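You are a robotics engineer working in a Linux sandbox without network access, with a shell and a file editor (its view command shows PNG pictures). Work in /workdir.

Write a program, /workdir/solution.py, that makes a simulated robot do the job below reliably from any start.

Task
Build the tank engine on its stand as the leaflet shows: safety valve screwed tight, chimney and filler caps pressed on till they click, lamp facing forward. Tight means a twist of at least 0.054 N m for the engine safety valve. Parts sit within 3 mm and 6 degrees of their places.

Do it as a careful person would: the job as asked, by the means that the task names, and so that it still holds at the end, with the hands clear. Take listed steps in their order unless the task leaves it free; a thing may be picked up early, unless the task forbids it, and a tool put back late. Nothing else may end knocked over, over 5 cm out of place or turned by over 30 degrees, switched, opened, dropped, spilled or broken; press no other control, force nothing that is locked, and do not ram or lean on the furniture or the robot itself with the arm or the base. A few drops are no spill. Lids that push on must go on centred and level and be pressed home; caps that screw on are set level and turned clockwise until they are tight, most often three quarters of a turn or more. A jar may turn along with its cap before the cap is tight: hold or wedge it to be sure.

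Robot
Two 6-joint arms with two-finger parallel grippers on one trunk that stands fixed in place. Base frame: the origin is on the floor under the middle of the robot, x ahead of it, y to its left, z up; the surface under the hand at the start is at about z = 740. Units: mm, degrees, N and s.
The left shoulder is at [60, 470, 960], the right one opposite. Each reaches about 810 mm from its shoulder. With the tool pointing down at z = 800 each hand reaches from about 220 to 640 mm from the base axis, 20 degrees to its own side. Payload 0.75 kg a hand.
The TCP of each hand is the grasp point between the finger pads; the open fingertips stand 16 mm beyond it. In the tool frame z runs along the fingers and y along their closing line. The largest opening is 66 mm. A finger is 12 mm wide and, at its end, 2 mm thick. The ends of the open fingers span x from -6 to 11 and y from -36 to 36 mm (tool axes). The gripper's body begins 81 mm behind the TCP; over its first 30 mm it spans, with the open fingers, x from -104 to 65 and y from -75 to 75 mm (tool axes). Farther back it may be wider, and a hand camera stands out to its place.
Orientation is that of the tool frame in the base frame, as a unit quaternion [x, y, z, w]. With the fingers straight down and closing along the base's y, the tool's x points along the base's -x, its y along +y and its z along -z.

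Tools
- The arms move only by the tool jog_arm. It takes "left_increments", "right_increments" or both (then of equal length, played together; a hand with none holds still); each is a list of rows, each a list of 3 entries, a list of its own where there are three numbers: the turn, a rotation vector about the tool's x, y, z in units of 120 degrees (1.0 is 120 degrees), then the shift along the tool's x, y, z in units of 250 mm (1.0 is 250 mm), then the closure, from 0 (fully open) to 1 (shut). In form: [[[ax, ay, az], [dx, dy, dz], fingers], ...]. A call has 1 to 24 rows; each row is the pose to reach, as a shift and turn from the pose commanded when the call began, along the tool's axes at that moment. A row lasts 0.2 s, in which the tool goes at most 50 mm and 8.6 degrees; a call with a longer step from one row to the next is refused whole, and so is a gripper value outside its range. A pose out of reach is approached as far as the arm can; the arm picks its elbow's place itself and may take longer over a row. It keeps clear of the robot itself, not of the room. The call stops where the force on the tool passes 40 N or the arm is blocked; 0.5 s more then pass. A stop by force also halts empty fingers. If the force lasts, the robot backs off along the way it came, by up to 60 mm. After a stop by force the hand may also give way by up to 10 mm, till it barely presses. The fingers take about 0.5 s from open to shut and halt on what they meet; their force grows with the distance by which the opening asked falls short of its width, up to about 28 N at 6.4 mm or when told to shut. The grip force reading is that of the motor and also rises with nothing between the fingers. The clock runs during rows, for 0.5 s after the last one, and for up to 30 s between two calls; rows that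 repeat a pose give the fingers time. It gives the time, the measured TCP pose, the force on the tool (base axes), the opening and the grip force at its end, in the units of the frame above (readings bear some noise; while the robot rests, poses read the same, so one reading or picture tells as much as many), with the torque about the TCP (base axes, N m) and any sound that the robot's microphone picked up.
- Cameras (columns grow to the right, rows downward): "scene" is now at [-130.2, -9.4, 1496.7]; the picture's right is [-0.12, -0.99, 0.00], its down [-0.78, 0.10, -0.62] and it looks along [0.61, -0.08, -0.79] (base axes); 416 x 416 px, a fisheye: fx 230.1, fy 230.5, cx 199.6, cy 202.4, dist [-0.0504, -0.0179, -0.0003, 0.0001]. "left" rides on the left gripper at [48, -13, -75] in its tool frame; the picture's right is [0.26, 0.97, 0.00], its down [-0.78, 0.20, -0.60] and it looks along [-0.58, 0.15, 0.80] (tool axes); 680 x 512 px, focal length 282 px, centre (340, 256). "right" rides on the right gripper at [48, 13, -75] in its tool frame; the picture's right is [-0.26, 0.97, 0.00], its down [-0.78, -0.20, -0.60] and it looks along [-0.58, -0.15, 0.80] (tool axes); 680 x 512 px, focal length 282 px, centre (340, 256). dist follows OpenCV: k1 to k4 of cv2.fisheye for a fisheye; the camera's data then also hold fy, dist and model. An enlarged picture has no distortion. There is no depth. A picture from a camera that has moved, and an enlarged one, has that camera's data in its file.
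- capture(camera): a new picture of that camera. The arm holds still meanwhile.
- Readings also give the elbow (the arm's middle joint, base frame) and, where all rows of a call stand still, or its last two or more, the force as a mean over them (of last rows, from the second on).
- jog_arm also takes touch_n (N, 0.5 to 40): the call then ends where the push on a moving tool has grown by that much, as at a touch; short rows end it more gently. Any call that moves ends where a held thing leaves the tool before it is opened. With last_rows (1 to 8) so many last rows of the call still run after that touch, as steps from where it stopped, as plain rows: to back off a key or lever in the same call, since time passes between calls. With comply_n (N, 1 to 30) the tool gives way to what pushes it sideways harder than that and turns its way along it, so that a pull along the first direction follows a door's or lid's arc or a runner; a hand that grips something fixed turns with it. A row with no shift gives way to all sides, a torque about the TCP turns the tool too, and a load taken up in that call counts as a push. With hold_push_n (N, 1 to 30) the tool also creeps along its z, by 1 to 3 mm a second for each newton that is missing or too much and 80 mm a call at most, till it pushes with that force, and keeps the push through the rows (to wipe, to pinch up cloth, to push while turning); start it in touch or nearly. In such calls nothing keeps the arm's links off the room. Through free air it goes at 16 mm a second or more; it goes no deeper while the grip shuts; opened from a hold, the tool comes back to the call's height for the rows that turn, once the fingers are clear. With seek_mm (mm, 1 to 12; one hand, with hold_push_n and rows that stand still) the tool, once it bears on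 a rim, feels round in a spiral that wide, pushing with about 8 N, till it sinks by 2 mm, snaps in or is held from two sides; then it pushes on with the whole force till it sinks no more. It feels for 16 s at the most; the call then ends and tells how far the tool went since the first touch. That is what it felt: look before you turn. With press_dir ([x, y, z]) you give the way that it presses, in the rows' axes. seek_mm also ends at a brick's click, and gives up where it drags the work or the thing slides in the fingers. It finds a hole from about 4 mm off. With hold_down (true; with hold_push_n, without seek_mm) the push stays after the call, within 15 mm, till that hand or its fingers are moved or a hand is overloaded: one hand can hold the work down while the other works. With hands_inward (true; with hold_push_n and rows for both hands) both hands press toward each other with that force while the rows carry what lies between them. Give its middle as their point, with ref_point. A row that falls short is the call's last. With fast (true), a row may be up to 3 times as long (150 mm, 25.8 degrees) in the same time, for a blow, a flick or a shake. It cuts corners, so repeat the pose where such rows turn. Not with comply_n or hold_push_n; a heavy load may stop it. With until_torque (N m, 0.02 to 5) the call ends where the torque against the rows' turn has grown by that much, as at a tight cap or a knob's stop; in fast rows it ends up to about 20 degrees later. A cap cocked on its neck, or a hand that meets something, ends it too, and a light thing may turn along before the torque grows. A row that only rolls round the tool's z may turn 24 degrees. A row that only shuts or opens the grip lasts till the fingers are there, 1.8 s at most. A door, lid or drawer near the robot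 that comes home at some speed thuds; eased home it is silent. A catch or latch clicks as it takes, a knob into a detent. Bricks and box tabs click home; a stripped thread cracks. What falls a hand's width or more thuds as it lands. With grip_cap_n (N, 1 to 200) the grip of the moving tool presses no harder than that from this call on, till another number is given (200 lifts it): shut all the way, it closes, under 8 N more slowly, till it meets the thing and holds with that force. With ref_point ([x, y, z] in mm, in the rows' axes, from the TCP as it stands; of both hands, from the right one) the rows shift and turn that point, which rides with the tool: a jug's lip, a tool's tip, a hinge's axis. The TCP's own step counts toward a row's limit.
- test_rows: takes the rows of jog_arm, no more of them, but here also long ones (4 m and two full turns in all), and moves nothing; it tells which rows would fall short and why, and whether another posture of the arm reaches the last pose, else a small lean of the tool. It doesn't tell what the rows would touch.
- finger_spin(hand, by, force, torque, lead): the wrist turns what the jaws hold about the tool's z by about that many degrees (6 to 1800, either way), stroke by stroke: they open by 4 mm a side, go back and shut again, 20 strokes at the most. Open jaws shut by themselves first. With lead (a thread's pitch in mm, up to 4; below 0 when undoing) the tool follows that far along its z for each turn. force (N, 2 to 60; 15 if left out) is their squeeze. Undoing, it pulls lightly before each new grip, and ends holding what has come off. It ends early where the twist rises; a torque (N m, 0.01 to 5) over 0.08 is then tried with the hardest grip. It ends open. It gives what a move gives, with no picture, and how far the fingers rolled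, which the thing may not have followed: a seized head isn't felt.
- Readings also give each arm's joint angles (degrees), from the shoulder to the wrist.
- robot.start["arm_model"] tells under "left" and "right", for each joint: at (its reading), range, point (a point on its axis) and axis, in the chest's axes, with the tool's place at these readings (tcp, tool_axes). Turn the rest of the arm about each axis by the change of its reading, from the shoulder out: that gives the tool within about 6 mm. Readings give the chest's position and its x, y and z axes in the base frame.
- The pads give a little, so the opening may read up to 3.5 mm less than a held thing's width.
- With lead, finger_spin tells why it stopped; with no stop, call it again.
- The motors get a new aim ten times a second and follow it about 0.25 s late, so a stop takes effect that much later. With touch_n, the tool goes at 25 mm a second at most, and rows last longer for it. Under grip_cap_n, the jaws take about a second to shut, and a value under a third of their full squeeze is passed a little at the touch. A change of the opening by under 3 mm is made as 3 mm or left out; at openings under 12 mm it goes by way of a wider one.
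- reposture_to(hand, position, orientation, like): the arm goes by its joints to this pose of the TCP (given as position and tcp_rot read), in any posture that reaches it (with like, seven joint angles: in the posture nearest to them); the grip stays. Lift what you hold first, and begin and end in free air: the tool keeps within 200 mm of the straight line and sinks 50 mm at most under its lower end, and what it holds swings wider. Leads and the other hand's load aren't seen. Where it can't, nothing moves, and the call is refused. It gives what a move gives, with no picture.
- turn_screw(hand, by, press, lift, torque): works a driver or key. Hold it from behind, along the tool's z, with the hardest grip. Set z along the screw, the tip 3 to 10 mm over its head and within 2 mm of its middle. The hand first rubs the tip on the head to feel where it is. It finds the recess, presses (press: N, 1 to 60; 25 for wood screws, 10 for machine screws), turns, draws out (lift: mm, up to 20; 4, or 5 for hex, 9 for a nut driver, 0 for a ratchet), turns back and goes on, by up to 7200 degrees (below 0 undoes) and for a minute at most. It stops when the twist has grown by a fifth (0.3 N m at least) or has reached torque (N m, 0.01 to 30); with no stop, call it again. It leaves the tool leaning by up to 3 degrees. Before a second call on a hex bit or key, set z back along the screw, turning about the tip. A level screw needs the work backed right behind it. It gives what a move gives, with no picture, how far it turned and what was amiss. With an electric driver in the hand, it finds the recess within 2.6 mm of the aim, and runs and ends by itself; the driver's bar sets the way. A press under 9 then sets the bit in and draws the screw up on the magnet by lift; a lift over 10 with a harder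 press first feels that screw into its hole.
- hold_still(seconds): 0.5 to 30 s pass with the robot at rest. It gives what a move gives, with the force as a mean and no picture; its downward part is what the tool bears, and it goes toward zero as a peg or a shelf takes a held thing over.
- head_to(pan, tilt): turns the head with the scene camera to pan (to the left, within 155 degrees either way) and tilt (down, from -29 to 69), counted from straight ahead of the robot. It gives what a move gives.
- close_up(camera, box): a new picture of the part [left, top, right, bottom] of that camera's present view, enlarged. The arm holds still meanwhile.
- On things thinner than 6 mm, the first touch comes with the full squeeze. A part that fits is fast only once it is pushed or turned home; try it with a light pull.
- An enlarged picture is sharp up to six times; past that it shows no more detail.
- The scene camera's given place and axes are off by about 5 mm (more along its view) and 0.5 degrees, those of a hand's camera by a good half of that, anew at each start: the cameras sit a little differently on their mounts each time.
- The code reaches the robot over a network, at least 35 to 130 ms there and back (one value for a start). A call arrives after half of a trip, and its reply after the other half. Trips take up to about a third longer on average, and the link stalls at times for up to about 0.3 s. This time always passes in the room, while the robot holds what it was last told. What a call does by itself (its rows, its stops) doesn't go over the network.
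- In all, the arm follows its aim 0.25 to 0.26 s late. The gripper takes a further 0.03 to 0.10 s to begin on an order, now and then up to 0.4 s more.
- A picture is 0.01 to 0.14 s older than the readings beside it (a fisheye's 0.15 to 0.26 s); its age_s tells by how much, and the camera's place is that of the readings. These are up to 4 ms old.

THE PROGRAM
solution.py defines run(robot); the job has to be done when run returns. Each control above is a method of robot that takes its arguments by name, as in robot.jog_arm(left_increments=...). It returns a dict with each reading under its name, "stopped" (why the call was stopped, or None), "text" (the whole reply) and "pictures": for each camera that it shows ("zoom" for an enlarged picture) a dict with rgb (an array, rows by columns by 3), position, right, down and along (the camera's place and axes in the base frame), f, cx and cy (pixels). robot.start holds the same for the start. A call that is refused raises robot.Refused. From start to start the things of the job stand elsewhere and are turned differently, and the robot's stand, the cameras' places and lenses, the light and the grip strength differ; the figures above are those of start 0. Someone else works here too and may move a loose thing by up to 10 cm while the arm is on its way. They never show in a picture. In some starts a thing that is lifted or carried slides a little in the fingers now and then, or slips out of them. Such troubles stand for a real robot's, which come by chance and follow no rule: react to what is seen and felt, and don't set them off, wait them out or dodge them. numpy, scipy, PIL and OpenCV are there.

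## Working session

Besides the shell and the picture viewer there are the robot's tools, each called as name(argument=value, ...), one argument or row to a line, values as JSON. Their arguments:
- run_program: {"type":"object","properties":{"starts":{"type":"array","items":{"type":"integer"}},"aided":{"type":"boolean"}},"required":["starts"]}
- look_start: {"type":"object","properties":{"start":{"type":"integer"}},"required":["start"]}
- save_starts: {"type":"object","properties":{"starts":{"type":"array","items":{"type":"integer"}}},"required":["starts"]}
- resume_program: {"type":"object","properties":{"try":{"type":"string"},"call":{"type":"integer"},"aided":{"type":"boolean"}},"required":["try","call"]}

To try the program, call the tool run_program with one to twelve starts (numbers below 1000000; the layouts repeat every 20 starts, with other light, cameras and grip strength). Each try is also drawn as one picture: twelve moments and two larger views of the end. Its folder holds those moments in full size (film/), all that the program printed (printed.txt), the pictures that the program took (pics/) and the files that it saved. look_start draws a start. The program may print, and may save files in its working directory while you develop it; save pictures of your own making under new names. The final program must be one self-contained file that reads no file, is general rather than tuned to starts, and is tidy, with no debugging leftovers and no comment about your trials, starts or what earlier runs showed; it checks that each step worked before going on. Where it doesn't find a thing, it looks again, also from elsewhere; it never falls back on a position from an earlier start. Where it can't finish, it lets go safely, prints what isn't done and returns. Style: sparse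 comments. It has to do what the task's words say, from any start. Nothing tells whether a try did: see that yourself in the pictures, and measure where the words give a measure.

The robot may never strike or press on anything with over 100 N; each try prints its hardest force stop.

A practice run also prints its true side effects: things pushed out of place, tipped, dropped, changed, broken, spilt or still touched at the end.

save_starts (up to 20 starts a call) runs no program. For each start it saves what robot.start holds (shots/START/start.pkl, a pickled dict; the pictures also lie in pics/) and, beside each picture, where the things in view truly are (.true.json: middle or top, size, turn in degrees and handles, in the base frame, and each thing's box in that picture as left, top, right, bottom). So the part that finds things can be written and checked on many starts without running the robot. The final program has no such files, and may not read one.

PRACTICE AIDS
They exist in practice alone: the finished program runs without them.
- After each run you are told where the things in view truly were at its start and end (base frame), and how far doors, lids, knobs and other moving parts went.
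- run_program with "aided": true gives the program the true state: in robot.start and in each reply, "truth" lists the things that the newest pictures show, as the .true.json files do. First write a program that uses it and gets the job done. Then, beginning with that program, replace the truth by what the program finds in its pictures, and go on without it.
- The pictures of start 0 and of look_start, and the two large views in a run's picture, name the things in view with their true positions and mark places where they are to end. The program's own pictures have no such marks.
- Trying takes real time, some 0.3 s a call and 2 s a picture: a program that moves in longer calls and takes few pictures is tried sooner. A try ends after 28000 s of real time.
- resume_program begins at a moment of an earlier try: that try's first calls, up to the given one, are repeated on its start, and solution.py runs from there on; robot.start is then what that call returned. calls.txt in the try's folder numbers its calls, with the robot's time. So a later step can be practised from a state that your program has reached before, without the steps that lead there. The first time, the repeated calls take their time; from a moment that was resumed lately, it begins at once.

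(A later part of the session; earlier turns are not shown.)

```bash
cd /workdir; ls; ls src dev runs; wc -l src/*.py dev/*.py
```

```text
dev
pics
runs
shots
solution.py
src
start0
v
dev:
__pycache__
b8.py
bundle.py
colour.py
colours.pkl
det.py
dv.py
exp.py
fing.py
fric.py
gmm.py
init8.py
init8b.py
kin0.py
reg
reg.py
setnum.py
sfm.py
sheet.py
state8.pkl
view0.py

runs:
002_start0
003_start0
004_start0
005_start0
006_start0
007_start0
008_start0
009_start0
010_start1
010_start2
010_start3
010_start4
011_start0
011_start10
011_start11
011_start12
011_start13
011_start14
011_start4
011_start5
011_start6
011_start7
011_start8
011_start9
012_start15
012_start16
012_start17
012_start18
012_start19
013_start0
013_start1
013_start2
014_start0
014_start1
015_start0
015_start1
016_start0

src:
__pycache__
a_base.py
b_shape.py
c_models.py
d_vision.py
e_search.py
  138 src/a_base.py
  151 src/b_shape.py
  191 src/c_models.py
  274 src/d_vision.py
  287 src/e_search.py
   46 dev/b8.py
   57 dev/bundle.py
   33 dev/colour.py
   35 dev/det.py
   45 dev/dv.py
   66 dev/exp.py
   16 dev/fing.py
   25 dev/fric.py
   21 dev/gmm.py
   21 dev/init8.py
   21 dev/init8b.py
   39 dev/kin0.py
   46 dev/reg.py
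   10 dev/setnum.py
   72 dev/sfm.py
   16 dev/sheet.py
   19 dev/view0.py
 1629 total
```

```bash
cd /workdir; cat src/a_base.py src/b_shape.py
```

```text
"""Builds the model tank engine on its stand, in the order of its leaflet."""
from collections import namedtuple
from functools import cache

import cv2
import numpy as np
from scipy.linalg import block_diag
from scipy.spatial import ConvexHull
from scipy.spatial.transform import Rotation

HANDS = ("left", "right")
UP = np.array([0.0, 0.0, 1.0])


# ---------------------------------------------------------------- frames

def rot(vector):
    """Rotation matrix (or a stack of them) of a rotation vector in degrees."""
    vector = np.array(vector, float)
    return Rotation.from_rotvec(vector.reshape(-1, 3), degrees=True).as_matrix().reshape(vector.shape + (3,))


def rotvec(matrix):
    return Rotation.from_matrix(matrix).as_rotvec(degrees=True)


def about(axis, angle):
    return rot(np.multiply.outer(angle, np.eye(3)["xyz".index(axis)]))


def frame(R=np.eye(3), p=(0, 0, 0)):
    R, p = np.asarray(R, float), np.asarray(p, float)
    T = np.zeros(np.broadcast_shapes(R.shape[:-2], p.shape[:-1]) + (4, 4))
    T[..., :3, :3], T[..., :3, 3], T[..., 3, 3] = R, p, 1
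    return T


def shift(x, y=None, z=None):
    return frame(p=x if y is None else (x, y, z))


def inv(T):
    R = np.swapaxes(T[..., :3, :3], -1, -2)
    return frame(R, -(R @ T[..., :3, 3:])[..., 0])


def apply(T, points):
    return np.asarray(points, float) @ T[:3, :3].T + T[:3, 3]


def unit(v):
    return v / np.maximum(norm(v), 1e-12)[..., None]


def norm(v):
    return np.sqrt(np.sum(np.square(v), -1))


def angle(a, b):
    return np.degrees(np.arccos(np.clip(np.sum(unit(a) * unit(b), -1), -1, 1)))


def swing(a, b):
    """The smallest rotation that takes direction a to b."""
    axis = np.cross(a, b)
    if norm(axis) < 1e-9:
        axis = np.cross(a, np.eye(3)[np.argmin(np.abs(a))])
    return rot(unit(axis) * angle(a, b))


def turned(T, R, point):
    return frame(R, point - R @ point) @ T


def heading(T):
    return np.degrees(np.arctan2(T[1, 0], T[0, 0]))


# ---------------------------------------------------------------- arm kinematics

SHOULDER = {"left": np.array([60, 470, 960.1]), "right": np.array([60, -470, 960.1])}
MIRROR = {"left": np.array([-1, 1, 1, -1, 1, -1]), "right": np.ones(6)}
ELBOW_OFFSET, LINK, WRIST = 59.5, 300.0, 199.7
UPPER_ARM = np.hypot(ELBOW_OFFSET, LINK)
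BEND = np.degrees(np.arctan2(ELBOW_OFFSET, LINK))
Q_LOW = np.array([-120, -60, 38, -115, 14, -170])
Q_HIGH = np.array([120, 66, 160, 115, 121, 170])
DOWN = np.diag([-1.0, 1.0, -1.0])


def chain(hand, q):
    """Tool pose, joint axes and points on them."""
    q = np.asarray(q, float)
    R = np.broadcast_to(np.eye(3), q.shape[:-1] + (3, 3))
    p = np.broadcast_to(SHOULDER[hand], q.shape[:-1] + (3,))
    links = {1: (ELBOW_OFFSET, 0, LINK), 2: (0, 0, LINK), 5: (0, 0, WRIST)}
    axes, points = [], []
    for j, axis in enumerate("zyyzyz"):
        axes.append(R[..., "xyz".index(axis)])
        points.append(p)
        R = R @ about(axis, q[..., j])
        p = p + R @ np.array(links.get(j, (0, 0, 0)), float)
    return frame(R, p), np.stack(axes, -2), np.stack(points, -2)


def forward(hand, q):
    return chain(hand, q)[0]


def jacobian(hand, q):
    """Shift (mm) and turn (degrees) of the tool for a degree of each joint."""
    T, axes, points = chain(hand, q)
    return np.vstack([np.radians(np.cross(axes, T[:3, 3] - points)).T, axes.T])


def joints_for(hand, T):
    """Joint angles for a tool pose, elbow up; out of reach the elbow is straight."""
    w = T[..., :3, 3] - WRIST * T[..., :3, 2] - SHOULDER[hand]
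    q1 = np.degrees(np.arctan2(w[..., 1], w[..., 0]))
    bend = np.arccos(np.clip((np.sum(w * w, -1) - UPPER_ARM ** 2 - LINK ** 2) / (2 * UPPER_ARM * LINK), -1, 1))
    lean = np.arctan2(np.hypot(w[..., 0], w[..., 1]), w[..., 2])
    q2 = np.degrees(lean - np.arctan2(LINK * np.sin(bend), UPPER_ARM + LINK * np.cos(bend))) - BEND
    q3 = np.degrees(bend) + BEND
    M = np.swapaxes(about("z", q1) @ about("y", q2 + q3), -1, -2) @ T[..., :3, :3]
    q4 = np.arctan2(M[..., 1, 2], M[..., 0, 2])
    q5 = np.arccos(np.clip(M[..., 2, 2], -1, 1))
    q6 = np.arctan2(M[..., 2, 1], -M[..., 2, 0])
    return np.stack([q1, q2, q3, np.degrees(q4), np.degrees(q5), np.degrees(q6)], -1)


def joint_room(q):
    """Degrees to the nearest end of the comfortable joint range."""
    return np.minimum(q - Q_LOW, Q_HIGH - q).min(-1)


def camera_mount(hand):
    side = 1 if hand == "right" else -1
    return frame(about("z", 15 * side) @ about("y", -36.65) @ about("z", 90), (48.2, 13.0 * side, -74.6 - 0.5 * side))
from a_base import *


# ---------------------------------------------------------------- shapes made of convex pieces

def box(x0, x1, y0, y1, z0, z1):
    return np.array([(x, y, z) for x in (x0, x1) for y in (y0, y1) for z in (z0, z1)], float)


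def lathe(profile, at=(0, 0, 0), axis="z", sides=28):
    """Corners of a body of revolution; the profile lists (radius, place along the axis)."""
    a = 2 * np.pi * np.arange(sides) / sides
    grow = 1 + (np.pi / sides) ** 2 / 6 if sides > 8 else 1
    p = np.array([(grow * r * np.cos(t), grow * r * np.sin(t), h) for r, h in profile for t in (a if r else [0])])
    return np.roll(p, {"z": 0, "x": 1, "y": 2}[axis], 1) + at


def prism(outline, lo, hi, axis="y"):
    """Corners of an outline drawn out along an axis."""
    return np.array([np.insert(np.array(p, float), "xyz".index(axis), h) for p in outline for h in (lo, hi)])


class Shape:
    """A union of convex pieces, each given by its corners and its paint."""

    def __init__(self, pieces, bevel=0.0):
        self.corners = np.vstack([corners for corners, _ in pieces])
        self.paints, self.bevel = np.array([paint for _, paint in pieces]), bevel
        self.planes, self.balls, self.triangles = [], [], []
        ends, sides, owner, first = [], [], [], 0
        for k, (corners, _) in enumerate(pieces):
            hull = ConvexHull(corners)
            normals = hull.equations[:, :3]
            self.planes.append(np.unique(hull.equations.round(5) + 0.0, axis=0))
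            middle = (corners.min(0) + corners.max(0)) / 2
            self.balls.append(np.r_[middle, norm(corners - middle).max()])
            self.triangles.append((corners[hull.simplices], normals))
            for c in range(3):
                other = hull.neighbors[:, c]
                keep = (other > np.arange(len(other))) & (np.sum(normals * normals[other], 1) < 0.99999)
                ends.append(np.delete(hull.simplices[keep], c, 1) + first)
                sides.append(np.stack([normals[keep], normals[other[keep]]], 1))
                owner.append(np.full(keep.sum(), k))
            first += len(corners)
        self.balls = np.array(self.balls)
        faces = [len(planes) for planes in self.planes]
        self.first_face = np.cumsum(faces) - faces
        self.face_paints, self.face_normals = np.repeat(self.paints, faces), np.vstack(self.planes)[:, :3]
        self.low, self.high = self.corners.min(0), self.corners.max(0)
        self.middle = (self.low + self.high) / 2
        self.radius = norm(self.corners - self.middle).max()
        ends, sides, owner = np.vstack(ends), np.vstack(sides), np.concatenate(owner)
        count = np.ceil(norm(self.corners[ends[:, 0]] - self.corners[ends[:, 1]]) / 12).astype(int)
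        edge = np.repeat(np.arange(len(ends)), count)
        nth = np.arange(len(edge)) - np.repeat(np.cumsum(count) - count, count)
        self.ends, self.sides, self.owner = ends[edge], sides[edge], owner[edge]
        self.span = np.stack([nth, nth + 1], 1) / count[edge, None]
        self.sharp = np.sum(self.sides[:, 0] * self.sides[:, 1], 1) < 0.6
        a, b = self.corners[self.ends[:, 0]], self.corners[self.ends[:, 1]]
        self.segments = a[:, None] + (b - a)[:, None] * self.span[:, :, None]
        self.inset = -bevel * self.sides.sum(1) * (self.sharp & (norm(b - a) > 6))[:, None]
        self._skins = {}

    def depth(self, points, within=1e3):
        """Distance of points from the shape, below 0 inside; never too large."""
        out = np.full(len(points), float(within))
        for planes, ball in zip(self.planes, self.balls):
            near = np.flatnonzero(np.sum((points - ball[:3]) ** 2, 1) < (ball[3] + within) ** 2)
            if len(near):
                out[near] = np.minimum(out[near], (planes[:, :3] @ points[near].T + planes[:, 3:]).max(0))
        return out

    def cast(self, eye, points):
        """How far along the rays from eye to points (1 at the point) the shape is met, and the face met."""
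        rays = points - eye
        hit, face = np.full(len(points), np.inf), np.full(len(points), -1)
        to = self.balls[:, :3] - eye
        along = to @ unit(rays).T
        near = np.sum(to * to, 1)[:, None] - np.maximum(along, 0) ** 2 < self.balls[:, 3:] ** 2
        for k in np.flatnonzero(near.any(1)):
            i = np.flatnonzero(near[k])
            planes = self.planes[k]
            gap = planes[:, :3] @ eye + planes[:, 3]
            closing = -(planes[:, :3] / np.abs(gap + 1e-9)[:, None]) @ rays[i].T
            front = np.flatnonzero(gap > 0)
            if len(front):
                last = closing[front].argmin(0)
                rate = closing[front[last], np.arange(len(i))]
                good = (rate > np.maximum(-closing[gap <= 0].min(0), 1 / hit[i]))
                hit[i[good]], face[i[good]] = 1 / rate[good], self.first_face[k] + front[last[good]]
        return hit, face

    def skin(self, count):
        """About so many even points of the outside, with their normals, pieces and the area of each."""
        if count not in self._skins:
            corners = np.vstack([t for t, _ in self.triangles])
            normals = np.vstack([n for _, n in self.triangles])
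            piece = np.concatenate([np.full(len(n), k) for k, (_, n) in enumerate(self.triangles)])
            area = np.cumsum(norm(np.cross(corners[:, 1] - corners[:, 0], corners[:, 2] - corners[:, 0])) / 2)
            k = np.arange(count) + 0.5
            i = np.searchsorted(area, k / count * area[-1])
            u = (k[:, None] * [0.7548777, 0.5698403]) % 1
            u = np.where(u.sum(1, keepdims=True) > 1, 1 - u, u)
            p = corners[i, 0] + np.einsum("nk,nkj->nj", u, corners[i, 1:] - corners[i, :1])
            out = self.depth(p + 0.05 * normals[i], 1) > 0
            self._skins[count] = p[out], normals[i][out], piece[i][out], area[-1] / count
        return self._skins[count]


class Body:
    """Anything with a pose: a part, a tool or a camera. It rides on its carrier, if it has one."""

    def __init__(self, kind, shape, local, carrier=None):
        self.kind, self.shape, self.local, self.carrier = kind, shape, local, carrier

    @property
    def T(self):
        return self.carrier.T @ self.local if self.carrier else self.local

    @T.setter
    def T(self, T):
        self.local = inv(self.carrier.T) @ T if self.carrier else T

    @property
    def middle(self):
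        return apply(self.T, self.shape.middle) if self.shape else self.T[:3, 3]

    def at(self, T):
        return Body(self.kind, self.shape, T)

    def rides_on(self, other):
        return self is other or (self.carrier is not None and self.carrier.rides_on(other))


def first_hit(eye, points, bodies):
    """How far along the rays from eye to points a body is met, and its paint there."""
    hit, paint = np.full(len(points), np.inf), np.full(len(points), -1)
    rays = unit(points - eye)
    for body in bodies:
        to = body.middle - eye
        i = np.flatnonzero(to @ to - np.maximum(rays @ to, 0) ** 2 < body.shape.radius ** 2)
        if len(i):
            back = inv(body.T)
            t, face = body.shape.cast(apply(back, eye), apply(back, points[i]))
            nearer = t < hit[i]
            hit[i[nearer]], paint[i[nearer]] = t[nearer], body.shape.face_paints[face[nearer]]
    return hit, paint


def in_sight(eye, points, bodies, slack=0.4):
    return first_hit(eye, points, bodies)[0] > 1 - slack / norm(points - eye)
```

```bash
cd /workdir; cat src/c_models.py
```

```text
from b_shape import *


# ---------------------------------------------------------------- the kit: x forward, y left, z up from a part's foot

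WOOD, BOARD, SLATE, PAPER, YELLOW, GREEN, BLACK, RED, BLUE, BRASS, COPPER, STEEL, WHITE, CREAM, SPOKES = range(15)
SIDES = (1, -1)
FOOTPLATE_PINS = [(111.0, 0), (88.0, 0), (70.0, 0), (47.0, 0), (-42.0, 0), (91.0, 36.0), (75.0, 36.0), (-77.5, 0)] + [
    (x, s * y) for s in SIDES for x, y in ((33.0, 34.5), (-32.01, 34.5), (-77.5, 35.0), (-110.5, 18.0))]


def bench():
    pieces = [(box(-380.0, 380.0, -110.0, 200.0, -9.0, 0), BOARD), (box(-140.0, 140.0, -42.0, 42.0, 0, 8.0), SLATE),
              (lathe([(10.0, 0), (10.0, 8.8)], (90.0, -80.0, 0)), WOOD)]
    for s in SIDES:
        pieces += [(box(-112.0, 112.0, s * 23.0, s * 28.7, 8.0, 16.0), STEEL),
                   (box(s * 110.01, s * 122.0, -15.0, 15.0, 8.0, 33.8), WOOD)]
        for x, way in ((45.0, 1), (45.0, -1), (-45.0, 1), (-45.0, -1)):
            wedge = [(x + way * 6.8, 16.0), (x + way * 21.01, 16.0), (x + way * 21.01, 24.0), (x + way * 17.8, 24.0)]
            pieces.append((prism(wedge, s * 22.8, s * 28.9), YELLOW))
    for x in (230.0, 315.0):
        for y in (119.0, 171.0):
            pieces.append((box(x - 21.0, x + 21.0, y - 3.0, y + 3.0, 0, 3.01), WOOD))
            for s in SIDES:
                wedge = [(x + s * 6.8, 3.01), (x + s * 21.0, 3.01), (x + s * 21.0, 11.1), (x + s * 17.8, 11.1)]
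                pieces.append((prism(wedge, y - 3.0, y + 3.0), WOOD))
    return pieces


def table():
    return [(box(-625, 625, -560, 240, -39, -9), WOOD)]


def leaflet():
    return [(prism([(0, 0), (150, 274), (210, 0)], -210.5, 210.5), PAPER)]


def wheelset():
    pieces = [(lathe([(3.5, -20.0), (3.5, 20.0)], axis="y", sides=12), STEEL)]
    for s in SIDES:
        pieces += [(lathe([(21.0, s * 20.0), (21.0, s * 21.3)], axis="y", sides=36), STEEL),
                   (lathe([(19.0, s * 21.3), (19.0, s * 28.4)], axis="y", sides=36), STEEL),
                   (lathe([(15.9, s * 28.4), (15.9, s * 28.4 + s / 5)], axis="y"), SPOKES)]
    return pieces


def chassis():
    pieces = [(box(36.01, 120.0, -46.0, 46.0, -2.8, 0), BLACK), (box(-120.0, -26.0, -46.0, 46.0, -2.8, 0), BLACK)]
    for s in SIDES:
        y = s * 16.01, s * 19.0
        pieces += [(box(-26.0, 36.01, s * 16.0, s * 46.0, -2.8, 0), BLACK),
                   (box(s * 116.0, s * 120.0, -45.0, 45.0, -27.0, -2.8), RED),
                   (lathe([(3.9, s * 120.0), (3.9, s * 127.0)], (0, 0, -15.0), "x", 12), BLACK),
                   (lathe([(9.0, s * 127.0), (9.0, s * 128.5)], (0, 0, -15.0), "x", 20), STEEL),
                   (prism([(-41.5, -2.8), (41.5, -2.8), (41.5, -32), (39, -35.01), (-39, -35.01), (-41.5, -32)], *y), BLACK),
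                   (lathe([(8.5, 72.2), (8.5, 99.7)], (0, s * 32.0, -17.0), "x", 16), GREEN)]
        pieces += [(prism([(e * 48.5, -2.8), (e * 116.0, -2.8), (e * 116.0, -18), (e * 72, -35.01), (e * 51, -35.01),
                           (e * 48.5, -32)], *y), BLACK) for e in SIDES]
    return pieces + [(lathe([(2.5, 0), (2.5, 5.3), (1.4, 7.1)], (x, y, 0), sides=12), STEEL) for x, y in FOOTPLATE_PINS]


def toolbox():
    return [(box(-15.0, 15.0, -7.5, 7.5, 0, 15.6), RED), (box(-15.5, 15.5, -8.0, 8.0, 15.6, 17.6), BLACK)]


def tank():
    badge = lathe([(1, -10.7), (1, 10.7)], axis="y", sides=20) * [9.7, 1, 6.0] + [0, 0, 14.8]
    return [(box(-52.5, 52.5, -10.5, 10.5, 0, 29.0), GREEN), (badge, RED),
            (lathe([(3.85, 29.0), (3.85, 34.4), (3.1, 36.0)], (40.0, 0, 0), sides=16), BRASS)]


def lamp():
    return [(lathe([(7.0, 0), (7.0, 19.0)], sides=20), WHITE), (lathe([(7.0, 19.0), (4.0, 22.0)], sides=20), WHITE),
            (lathe([(4.0, 22.0), (4.0, 25.0)], sides=16), WHITE),
            (lathe([(4.9, 5), (4.9, 8.0), (2.5, 9.2)], (0, 0, 13.0), "x", 16), BRASS)]


def smokebox():
    return [(box(-17.5, 17.5, -18.0, 18.0, 0, 8.0), BLACK), (box(-17.5, 17.5, -16.0, 16.0, 8.0, 20), BLACK),
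            (lathe([(24.0, -18.01), (24.0, 18.01)], (0, 0, 36.0), "x", 36), BLACK),
            (lathe([(19.7, 18.01), (19.7, 19.8), (8, 22.2)], (0, 0, 36.0), "x"), BLACK),
            (box(21, 23.2, -1.0, 1.0, 36.0, 45.0), STEEL),
            (lathe([(12.0, 55), (12.0, 61.0)], sides=24), BLACK),
            (lathe([(4.8, 61.0), (4.8, 69.2), (3.8, 71.0)], sides=16), COPPER)]


def boiler():
    pieces = [(lathe([(21.0, -57.0), (21.0, 57.0)], (0, 0, 36.0), "x", 36), GREEN),
              (box(36.01, 52.01, -15.0, 15.0, 0, 22), BLACK), (box(-56.9, -33.0, -15.0, 15.0, 0, 22), BLACK),
              (lathe([(11.0, 52), (11.0, 58.0)], (37.0, 0, 0), sides=24), GREEN),
              (lathe([(4.0, 58.0), (4.0, 65.2), (2.9, 67.0)], (37.0, 0, 0), sides=16), COPPER),
              (lathe([(13.0, 51), (13.0, 58.0)], (3.0, 0, 0), sides=24), GREEN),
              (lathe([(6.5, 58.0), (6.5, 65.2), (5.4, 67.0)], (3.0, 0, 0), sides=16), COPPER),
              (lathe([(8.0, 55), (8.0, 65.5)], (-33.01, 0, 0), sides=20), COPPER)]
    return pieces + [(lathe([(21.3, x - 1.6), (21.3, x + 1.6)], (0, 0, 36.0), "x", 36), BRASS)
                     for x in (-54.5, -16.5, 19.5, 54.51)]


def valve():
    return [(lathe([(2.9, -6.8), (3.5, -6.0), (3.5, 0)], sides=16), BRASS),
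            (lathe([(8.66, 0), (8.66, 5.0)], sides=6), BRASS),
            (lathe([(6.5, 5.0), (8.0, 7.0), (8.0, 21.0), (6.7, 22.2)], sides=24), BRASS),
            (lathe([(5.5, 22.2), (5.5, 23.8)], sides=16), STEEL)]


def sand_dome():
    return [(lathe([(10.95, 0), (10.95, 0.8), (10.4, 3.0)]), GREEN),
            (lathe([(10.4, 3.0), (10.4, 13.0), (9.65, 15.6), (7.4, 18.1), (4.0, 19.7)]), GREEN),
            (lathe([(4.0, 19.7), (4.0, 21.7), (0, 22.6)], sides=16), BRASS)]


def steam_dome():
    return [(lathe([(13.4, 0), (13.4, 0.5), (12.45, 3.0)]), BRASS),
            (lathe([(12.45, 3.0), (12.45, 17.0), (11.85, 21.0), (9.2, 24.2), (4.7, 26.3), (0, 27.0)]), BRASS)]


def bunker():
    return [(box(-9.25, 9.25, -30.0, 30.0, 0, 36.0), GREEN), (box(-7, 7, -28, 28, 36.0, 39), BLACK)]


def gas_tank():
    return [(lathe([(12.0, 0), (12.75, 0.8), (12.75, 38.0), (8.5, 43.0)]), BLUE),
            (lathe([(2.8, 43.0), (2.8, 48.9)], sides=12), BLUE)]


def cab():
    pieces = []
    for s in SIDES:
        y = s * 41.5, s * 44.0
        pieces += [(box(s * 20.0, s * 22.5, -44.0, 44.0, 0, 84.0), GREEN), (box(-20.0, 20.0, *y, 0, 41.8), GREEN),
                   (box(-20.0, 20.0, *y, 76.0, 84.0), GREEN), (box(-20.0, 20.0, s * 28.0, s * 41.5, 0, 5.2), BLACK),
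                   (box(-14.5, 14.5, s * 41.5, s * 45.0, 41.8, 42.8), BRASS)]
        for e in SIDES:
            pieces += [(box(e * 14.5, e * 20.0, *y, 41.8, 76.0), GREEN),
                       (lathe([(10.1, s * 19.6), (10.1, s * 22.9)], (0, e * 27.0, 66.0), "x", 20), BRASS)]
    return pieces


def roof():
    arch = [(y, 6.2 + 1.3 + 7.2 * (1 - (y / 48.0) ** 2)) for y in np.linspace(-48.0, 48.0, 11)]
    return [(prism(arch + [(-48.0, 6.2), (48.0, 6.2)], -26.5, 26.5, "x"), CREAM),
            (box(-8.9, 8.9, -8.9, 8.9, 14, 24.8), BLACK), (box(-18, 18, -40, 40, 0, 6.2), BLACK)]


def cap():
    return [(lathe([(7.5, 0), (7.5, 10.4), (6.5, 12.2)], sides=24), BRASS),
            (lathe([(6.5, 12.2), (6.5, 12.2 + 1 / 8)], sides=24), BRASS)]


def chimney():
    return [(lathe([(12.0, 0), (12.0, 0.7), (7.75, 6.6)]), BLACK), (lathe([(7.75, 6.6), (7.75, 37.8)], sides=24), BLACK),
            (lathe([(7.75, 37.8), (10.8, 42.6), (10.8, 45.5)]), COPPER), (lathe([(8.95, 45.5), (8.95, 48.0)]), COPPER)]


def finger():
    """The finger on the tool's +y side, shut."""
    blade = np.vstack([box(-2.2, 7.8, 0.05, 1.45, 17.0, 17.0), box(-23.8, 20.1, 6.0, 29.5, -45.5, -45.5)])
    base = [(-23.8, -45.5), (20.1, -45.5), (19.0, -57.5), (19.0, -80), (-6.1, -80), (-25.1, -53.5)]
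    return [(blade, BLACK), (lathe([(8.8, 6.7), (8.8, 25.3)], (18.5, 0, -49.8), "y", 24), BLACK),
            (prism(base, 6.3, 25.3), BLACK)]


def palm():
    return [(box(-27, 37, -77, 77, -108, -78), BLACK), (box(35, 68, -26, 26, -100, -66), BLACK),
            (prism([(-25, -108), (-25, -135), (-68, -147), (-112, -126), (-102, -99)], -28, 28), BLACK),
            (box(-34, 34, -34, 34, -235, -108), BLACK)]


def shroud():
    """More than all that a hand may hide."""
    return [(np.vstack([box(-20, 25, -50, 50, 30, 30), box(-45, 85, -95, 95, -150, -60)]), BLACK),
            (box(-130, 50, -50, 50, -250, -80), BLACK)]


def limb():
    return [(lathe([(50, -45), (50, LINK + 45)], sides=8), BLACK)]


MODELS = {"wheelset": wheelset, "chassis": chassis, "toolbox": toolbox, "tank": tank, "lamp": lamp,
          "smokebox": smokebox, "boiler": boiler, "valve": valve, "sand dome": sand_dome, "steam dome": steam_dome,
          "bunker": bunker, "gas tank": gas_tank, "cab": cab, "roof": roof, "cap": cap, "chimney": chimney,
          "bench": bench, "table": table, "leaflet": leaflet, "finger": finger, "palm": palm,
          "shroud": shroud, "limb": limb}
SHAPES = {kind: Shape(model(), 0 if kind == "finger" else 0.15) for kind, model in MODELS.items()}
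SHAPES["other finger"] = Shape([(corners * [1, -1, 1], paint) for corners, paint in finger()])

# Large and telling parts come first: what they explain can't be taken for a small one.
KIT = {"chassis": 1, "cab": 1, "boiler": 1, "tank": 2, "roof": 1, "smokebox": 1, "bunker": 1, "gas tank": 1, "wheelset": 2,
       "chimney": 1, "steam dome": 1, "toolbox": 1, "sand dome": 1, "valve": 1, "lamp": 1, "cap": 2}
ROUND = ("gas tank", "chimney", "steam dome", "sand dome", "valve", "cap")
TWO_WAY = ("toolbox", "bunker", "cab", "roof")
```

```bash
cd /workdir; cat src/d_vision.py
```

```text
from c_models import *


# ---------------------------------------------------------------- pictures

TONE_AXES = np.array([[0.3, 0.5, 0.2], [1.5, -1.5, 0], [0.75, 0.75, -1.5]], np.float32)
BOARD_RGB, TABLE_RGB = np.float32([150, 156, 138]), np.float32([208, 178, 127])
# Each paint is a mixture of Gaussians in tone: weight, mean and the lower triangle of the covariance's root.
PAINTS = {
    WOOD: [(0.88, 5.25, 0.21, 0.54, 0.13, -0.01, 0.04, -0.02, 0.03, 0.05),
           (0.12, 4.59, 0.3, 0.69, 0.22, 0, 0.04, 0.01, 0.05, 0.07)],
    BOARD: [(0.97, 5.1, -0.05, 0.14, 0.13, 0, 0.02, 0, 0, 0.03),
            (0.03, 4.36, -0.04, 0.15, 0.35, -0.01, 0.04, 0.01, 0.01, 0.04)],
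    SLATE: [(1, 4.98, -0.03, -0.02, 0.21, 0.01, 0.03, 0, 0.01, 0.04)],
    PAPER: [(1, 5.4, 0.03, 0.08, 0.18, 0, 0.04, 0, 0.02, 0.05)],
    YELLOW: [(1, 4.88, 0.34, 1.78, 0.24, -0.04, 0.04, 0.02, 0.04, 0.2)],
    GREEN: [(0.67, 4.46, -0.76, 0.19, 0.27, 0.03, 0.19, -0.03, 0, 0.05),
            (0.33, 4.18, -0.51, 0.36, 0.25, 0.05, 0.19, 0.07, 0.07, 0.09)],
    BLACK: [(0.58, 4.34, 0.02, 0.05, 0.32, 0, 0.03, -0.01, 0, 0.04),
            (0.27, 3.82, 0.01, 0.13, 0.29, 0.03, 0.07, 0.02, 0.03, 0.06),
            (0.15, 3.94, 0.16, 0.34, 0.24, 0.03, 0.07, 0.05, 0.1, 0.07)],
    RED: [(0.88, 4.06, 1.27, 0.85, 0.15, 0.03, 0.28, 0.02, 0.14, 0.05),
          (0.12, 4.51, 0.97, 0.71, 0.41, -0.21, 0.3, -0.23, 0.16, 0.06)],
    BLUE: [(1, 4.47, -0.61, -0.96, 0.19, -0.02, 0.13, 0, 0.11, 0.05)],
    BRASS: [(0.65, 4.93, 0.26, 1.14, 0.17, 0.01, 0.05, -0.04, 0.03, 0.07),
            (0.19, 5.36, 0.13, 0.68, 0.19, -0.06, 0.05, -0.22, 0.15, 0.12),
            (0.16, 4.73, 0.43, 1.45, 0.17, 0, 0.06, 0.02, 0.08, 0.08)],
    COPPER: [(0.76, 4.85, 0.57, 0.89, 0.24, -0.08, 0.09, -0.12, 0.08, 0.07),
             (0.24, 4.38, 0.52, 0.98, 0.23, -0.03, 0.16, 0, 0.03, 0.13)],
    STEEL: [(0.73, 5.03, 0, 0.05, 0.35, 0.01, 0.03, 0, 0.03, 0.06),
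            (0.27, 4.87, 0.06, 0.26, 0.15, 0.03, 0.1, 0.04, 0.14, 0.06)],
    WHITE: [(0.89, 5.19, 0.04, 0.16, 0.25, -0.01, 0.03, -0.04, 0.01, 0.04),
            (0.11, 4.97, 0.09, 0.26, 0.16, 0.01, 0.04, 0, 0.04, 0.04)],
    CREAM: [(1, 5.41, 0.05, 0.17, 0.11, 0, 0.03, -0.01, 0.01, 0.04)],
    SPOKES: [(0.78, 4.06, 1.12, 0.76, 0.25, -0.05, 0.23, -0.02, 0.13, 0.06),
             (0.22, 3.79, 0.63, 0.51, 0.2, 0.01, 0.36, 0.01, 0.22, 0.08)],
}


def tone(rgb):
    """Log brightness and two opponent colours."""
    return np.log(rgb + np.float32(16)) @ TONE_AXES.T


def paint_table():
    """For each paint and each of 64^3 colours, how well they agree, from 0 to 1."""
    tones = tone(np.indices((64, 64, 64), np.float32).reshape(3, -1).T * 4 + 2)
    density = np.zeros((len(PAINTS), len(tones)), np.float32)
    for paint, mixture in PAINTS.items():
        for weight, *numbers in mixture:
            root = np.zeros((3, 3))
            root[np.tril_indices(3)] = numbers[3:]
            far = np.sum(((tones - numbers[:3]) @ np.linalg.inv(root).T) ** 2, 1)
            density[paint] += weight / np.linalg.det(root) * (1 + far / 12) ** -7.5
    density /= density + 0.08 * density.max(0) + 1
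    return density


PAINT_TABLE = paint_table()


def shade(rgb):
    r, g, b = np.moveaxis(np.minimum(rgb, 255).astype(np.int32) >> 2, -1, 0)
    return r << 12 | g << 6 | b


def paint_chance(rgb, paint):
    return np.where(paint < 0, 0.5, PAINT_TABLE[paint, shade(rgb)])


class Camera(Body):
    def __init__(self, local, carrier=None):
        super().__init__("camera", None, local, carrier)
        self.balance = np.ones(3, np.float32)


class View:
    """A pinhole picture, the camera that took it and what else stood in its way."""

    def __init__(self, rgb, f, centre, camera, screens=()):
        self.levels, self.f, self.centre = [rgb], f, np.array(centre, float)
        self.camera, self.screens = camera, list(screens)
        self.size = np.array(rgb.shape[1::-1])

    @property
    def eye(self):
        return self.camera.T[:3, 3]

    def project(self, points):
        T = self.camera.T
        c = (points - T[:3, 3]) @ T[:3, :3]
        return c[..., :2] / np.maximum(c[..., 2:], 1e-3) * self.f + self.centre

    def rays(self, uv):
        flat = (np.asarray(uv, float) - self.centre) / self.f
        return unit(np.insert(flat, 2, 1, -1) @ self.camera.T[:3, :3].T)

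    def holds(self, uv, margin=2):
        return np.all((uv > margin) & (uv < self.size - margin), -1)

    def colours(self, uv, step=1.0):
        """Colours at a grid of pixels that lie about a step apart."""
        level = int(np.clip(np.log2(step * 1.2), 0, 4))
        while len(self.levels) <= level:
            self.levels.append(cv2.pyrDown(self.levels[-1]))
        at = ((uv - 0.5) / 2 ** level).astype(np.float32).reshape(len(uv), -1, 2)
        rgb = cv2.remap(self.levels[level], at, None, cv2.INTER_LINEAR, borderMode=cv2.BORDER_REPLICATE)
        return rgb.reshape(uv.shape[:-1] + (3,)) * self.camera.balance


# ---------------------------------------------------------------- fitting bodies to the edges in pictures

class Outline:
    """Even samples of the edges that a body shows to a camera."""

    def __init__(self, body, view, others, count):
        shape, T = body.shape, body.T
        eye = apply(inv(T), view.eye)
        start, run = shape.segments[:, 0], shape.segments[:, 1] - shape.segments[:, 0]
        facing = np.einsum("nkj,nj->nk", shape.sides, eye - start) > 0
        k = np.flatnonzero(np.where(shape.sharp, facing.any(1), facing[:, 0] != facing[:, 1]))
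        k = k[view.holds(view.project(apply(T, start[k] + run[k] / 2)))]
        ray = start[k] - eye
        length = np.cumsum(norm(np.cross(run[k], ray)) / np.sum(ray * ray, 1))
        total = length[-1] if len(k) else 0
        count = min(count, int(total * view.f / 2))
        place = (np.arange(count) + 0.5) / max(count, 1) * total
        i = np.searchsorted(length, place)
        k, share = k[i], 1 - (length[i] - place) / np.diff(length, prepend=0)[i]
        points = start[k] + run[k] * share[:, None] + shape.inset[k]
        across = unit(np.cross(run[k], points - eye))
        across *= np.where(np.einsum("nkj,nj->n", shape.sides[k], across) < 0, -1, 1)[:, None]
        distance = norm(points - eye)
        both = points - shape.inset[k] + across * np.array([-0.1, 0.1])[:, None, None]
        hit, face = (x.reshape(2, -1) for x in shape.cast(eye, both.reshape(-1, 3)))
        paints = np.where(face < 0, -1, shape.face_paints[face])
        behind = (hit[1] - 1) * distance
        flush = np.sum(shape.face_normals[face[0]] * shape.face_normals[face[1]], 1) > 0.75
        seam = flush & (paints[0] == paints[1]) & (behind < 1.5)
        keep = np.flatnonzero((behind > -1) & (face[0] >= 0) & ~seam)
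        points = apply(T, points[keep])
        hit, paint = first_hit(view.eye, apply(T, both[1, keep]), others)
        beyond = (hit - 1) * distance[keep]
        outer = np.where(beyond < behind[keep], paint, paints[1, keep])
        clear = (beyond > -1) & view.holds(view.project(points), 3)
        keep = keep[clear]
        self.body, self.view, self.segment, self.share = body, view, k[keep], share[keep]
        self.points, self.across, self.distance = points[clear], across[keep] @ T[:3, :3].T, distance[keep]
        self.inner, self.outer = paints[0, keep], outer[clear]
        self.spacing = total / max(count, 1) * self.distance

    def search(self, reach):
        """Looks across each sample for the three likeliest edges: their offsets (mm) and weights."""
        view, n = self.view, len(self.points)
        uv = view.project(self.points)
        sideways = view.project(self.points + 0.1 * self.across) * 10 - uv * 10
        tangent = unit(np.cross(self.across, self.points - view.eye))
        lengthways = view.project(self.points + 0.1 * tangent) * 10 - uv * 10
        self.pixel = 1 / norm(sideways)
        self.step = step = np.maximum(reach * self.distance / np.median(self.distance) / 10, 0.7 * self.pixel)
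        grid = (uv[:, None, None] + np.arange(-14, 15)[:, None] * (sideways * step[:, None])[:, None, None]
                + np.array([-1.5, 0, 1.5])[:, None, None] * (lengthways * step[:, None])[:, None, None])
        rgb = view.colours(grid, np.median(step / self.pixel))
        mean = (rgb[:, 0] + rgb[:, 1] + rgb[:, 2]) / 3
        line = mean @ TONE_AXES.T
        slope = norm(line[:, 4:] + 2 * line[:, 3:-1] - 2 * line[:, 1:-3] - line[:, :-4]) / 3
        skew = norm((rgb[:, 2, 3:-3] - rgb[:, 0, 3:-3]) @ TONE_AXES.T) * 0.8
        before, here, after = slope[:, :-2], slope[:, 1:-1], slope[:, 2:]
        faint = 0.055 * (line[:, :-6, 0] + line[:, 6:, 0] + 40)
        weight = (here > before) * (here >= after) * here ** 2 / (here ** 2 + faint ** 2)
        weight *= (here ** 2 / (here ** 2 + skew ** 2 + 1e-9)) ** 2 * view.holds(grid[:, 1, 3:-3])
        own = paint_chance(mean, self.inner[:, None])
        weight *= (0.2 + 0.8 * own[:, :-6]) * (1 - 0.7 * own[:, 6:] * (self.inner != self.outer)[:, None])
        best = np.arange(n)[:, None], np.argsort(-weight, 1)[:, :3]
        fine = (before - after)[best] / np.minimum(2 * (before - 2 * here + after)[best], -1e-9)
        self.offsets, self.weights = (best[1] - 11 + np.clip(fine, -1, 1)) * step[:, None], weight[best]
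        self.noise = np.hypot(0.1, np.maximum(0.4 * self.pixel, 0.3 * step))
        return self

    def match(self, moved, blur):
        """The likely offset of each sample's edge, and the belief in it, once the samples have moved."""
        width = np.maximum(blur * self.step, 1.3 * self.noise)
        chance = self.weights * np.exp(-0.5 * ((self.offsets - moved[:, None]) / width[:, None]) ** 2)
        total = chance.sum(1)
        return np.sum(chance * self.offsets, 1) / (total + 1e-12), total / (total + 0.06)

    def lever(self, body):
        """How far the samples move across for a shift (mm) and a turn (degrees) of a body."""
        sign = self.body.rides_on(body) - self.view.camera.rides_on(body)
        return sign * np.hstack([self.across, np.radians(np.cross(self.points - body.middle, self.across))])


def leeway(shift_mm, turn_deg, axes=np.eye(3)):
    """Covariance of a pose, from spreads along some axes."""
    basis = np.kron(np.eye(2), axes)
    return basis @ np.diag(np.r_[np.broadcast_to(shift_mm, 3), np.broadcast_to(turn_deg, 3)] ** 2.0) @ basis.T


def offset(body, T):
    """Shift of a body's middle, and its turn, from another pose of it."""
    return np.r_[body.middle - body.at(T).middle, rotvec(body.T[:3, :3] @ T[:3, :3].T)]


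def nudge(body, change):
    body.T = shift(change[:3]) @ turned(body.T, rot(change[3:]), body.middle)


def outlines(views, seen, others, reach, count):
    found = []
    for view in views:
        for body in seen:
            screens = [b for b in (*seen, *others, *view.screens) if b is not body]
            line = Outline(body, view, screens, count)
            if len(line.points) > 5:
                found.append(line.search(reach))
    return found


def fit(views, seen, free, others=(), reaches=(4, 2, 1), count=260, homes=None):
    """Moves the free bodies, each within its leeway, till the edges of the seen ones lie on those in the views.

    Returns the covariance of each free body's pose."""
    bodies = list(free)
    homes = {body: body.local for body in bodies} | (homes or {})
    prior = block_diag(*[np.linalg.inv(free[body]) for body in bodies])
    normal = prior
    for reach in reaches:
        lines = outlines(views, seen, others, reach, count)
        levers = [np.hstack([line.lever(body) for body in bodies]) for line in lines]
        away = np.concatenate([offset(b, b.carrier.T @ homes[b] if b.carrier else homes[b]) for b in bodies])
        change = np.zeros(len(prior))
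        for blur in (5, 3.5, 2.5, 1.7, 1.2, 0.8, 0.8):
            normal, pull = prior.copy(), -prior @ away
            for line, lever in zip(lines, levers):
                offsets, belief = line.match(lever @ change, blur)
                weight = belief * np.minimum(line.spacing / 3, 1) / (line.noise ** 2 + (0.5 * blur * line.step) ** 2)
                normal += lever.T * weight @ lever
                pull += lever.T * weight @ offsets
            change = np.linalg.solve(normal, pull)
        for k, body in enumerate(bodies):
            nudge(body, change[6 * k:6 * k + 6])
    spread = np.linalg.inv(normal)
    return {body: spread[6 * k:6 * k + 6, 6 * k:6 * k + 6] for k, body in enumerate(bodies)}


Evidence = namedtuple("Evidence", "total match share")


def evidence(views, body, others):
    """How much speaks for a body at its pose, how well it matches (0 to 1) and how much of it is in sight."""
    points, normals, piece, area = body.shape.skin(1500)
    points, normals, paints = apply(body.T, points), normals @ body.T[:3, :3].T, body.shape.paints[piece]
    total, painted, edged, share = 0.0, np.zeros(2), np.zeros(2), 0.0
    for view in views:
        screens = [b for b in (*others, *view.screens) if b is not body]
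        facing = np.sum(normals * unit(view.eye - points), 1)
        i = np.flatnonzero(facing > 0.15)
        i = i[in_sight(view.eye, points[i], [body])]
        hit, behind = first_hit(view.eye, points[i], screens)
        uv = view.project(points[i])
        weight = facing[i] * area * (hit > 1 - 1.5 / norm(points[i] - view.eye)) * view.holds(uv)
        share = max(share, weight.sum() / (facing[i].sum() * area + 1e-9))
        if weight.sum() == 0:
            continue
        rgb = view.colours(uv[:, None])[:, 0]
        own = paint_chance(rgb, paints[i])
        rare = (np.bincount(paints[i], facing[i]) / facing[i].sum() + 0.03)[paints[i]] ** -0.5
        total += weight * rare @ (own - 0.5 * paint_chance(rgb, behind) - 0.35) / 3
        painted += weight @ own, weight.sum()
        for line in outlines([view], [body], screens, 1.2, 300):
            belief = line.match(np.zeros(len(line.points)), 1.0)[1]
            total += line.spacing @ (belief - 0.4)
            edged += line.spacing @ belief, line.spacing.sum()
    return Evidence(total, np.sqrt(painted[0] * edged[0] / (painted[1] * edged[1] + 1e-9)), share)
```

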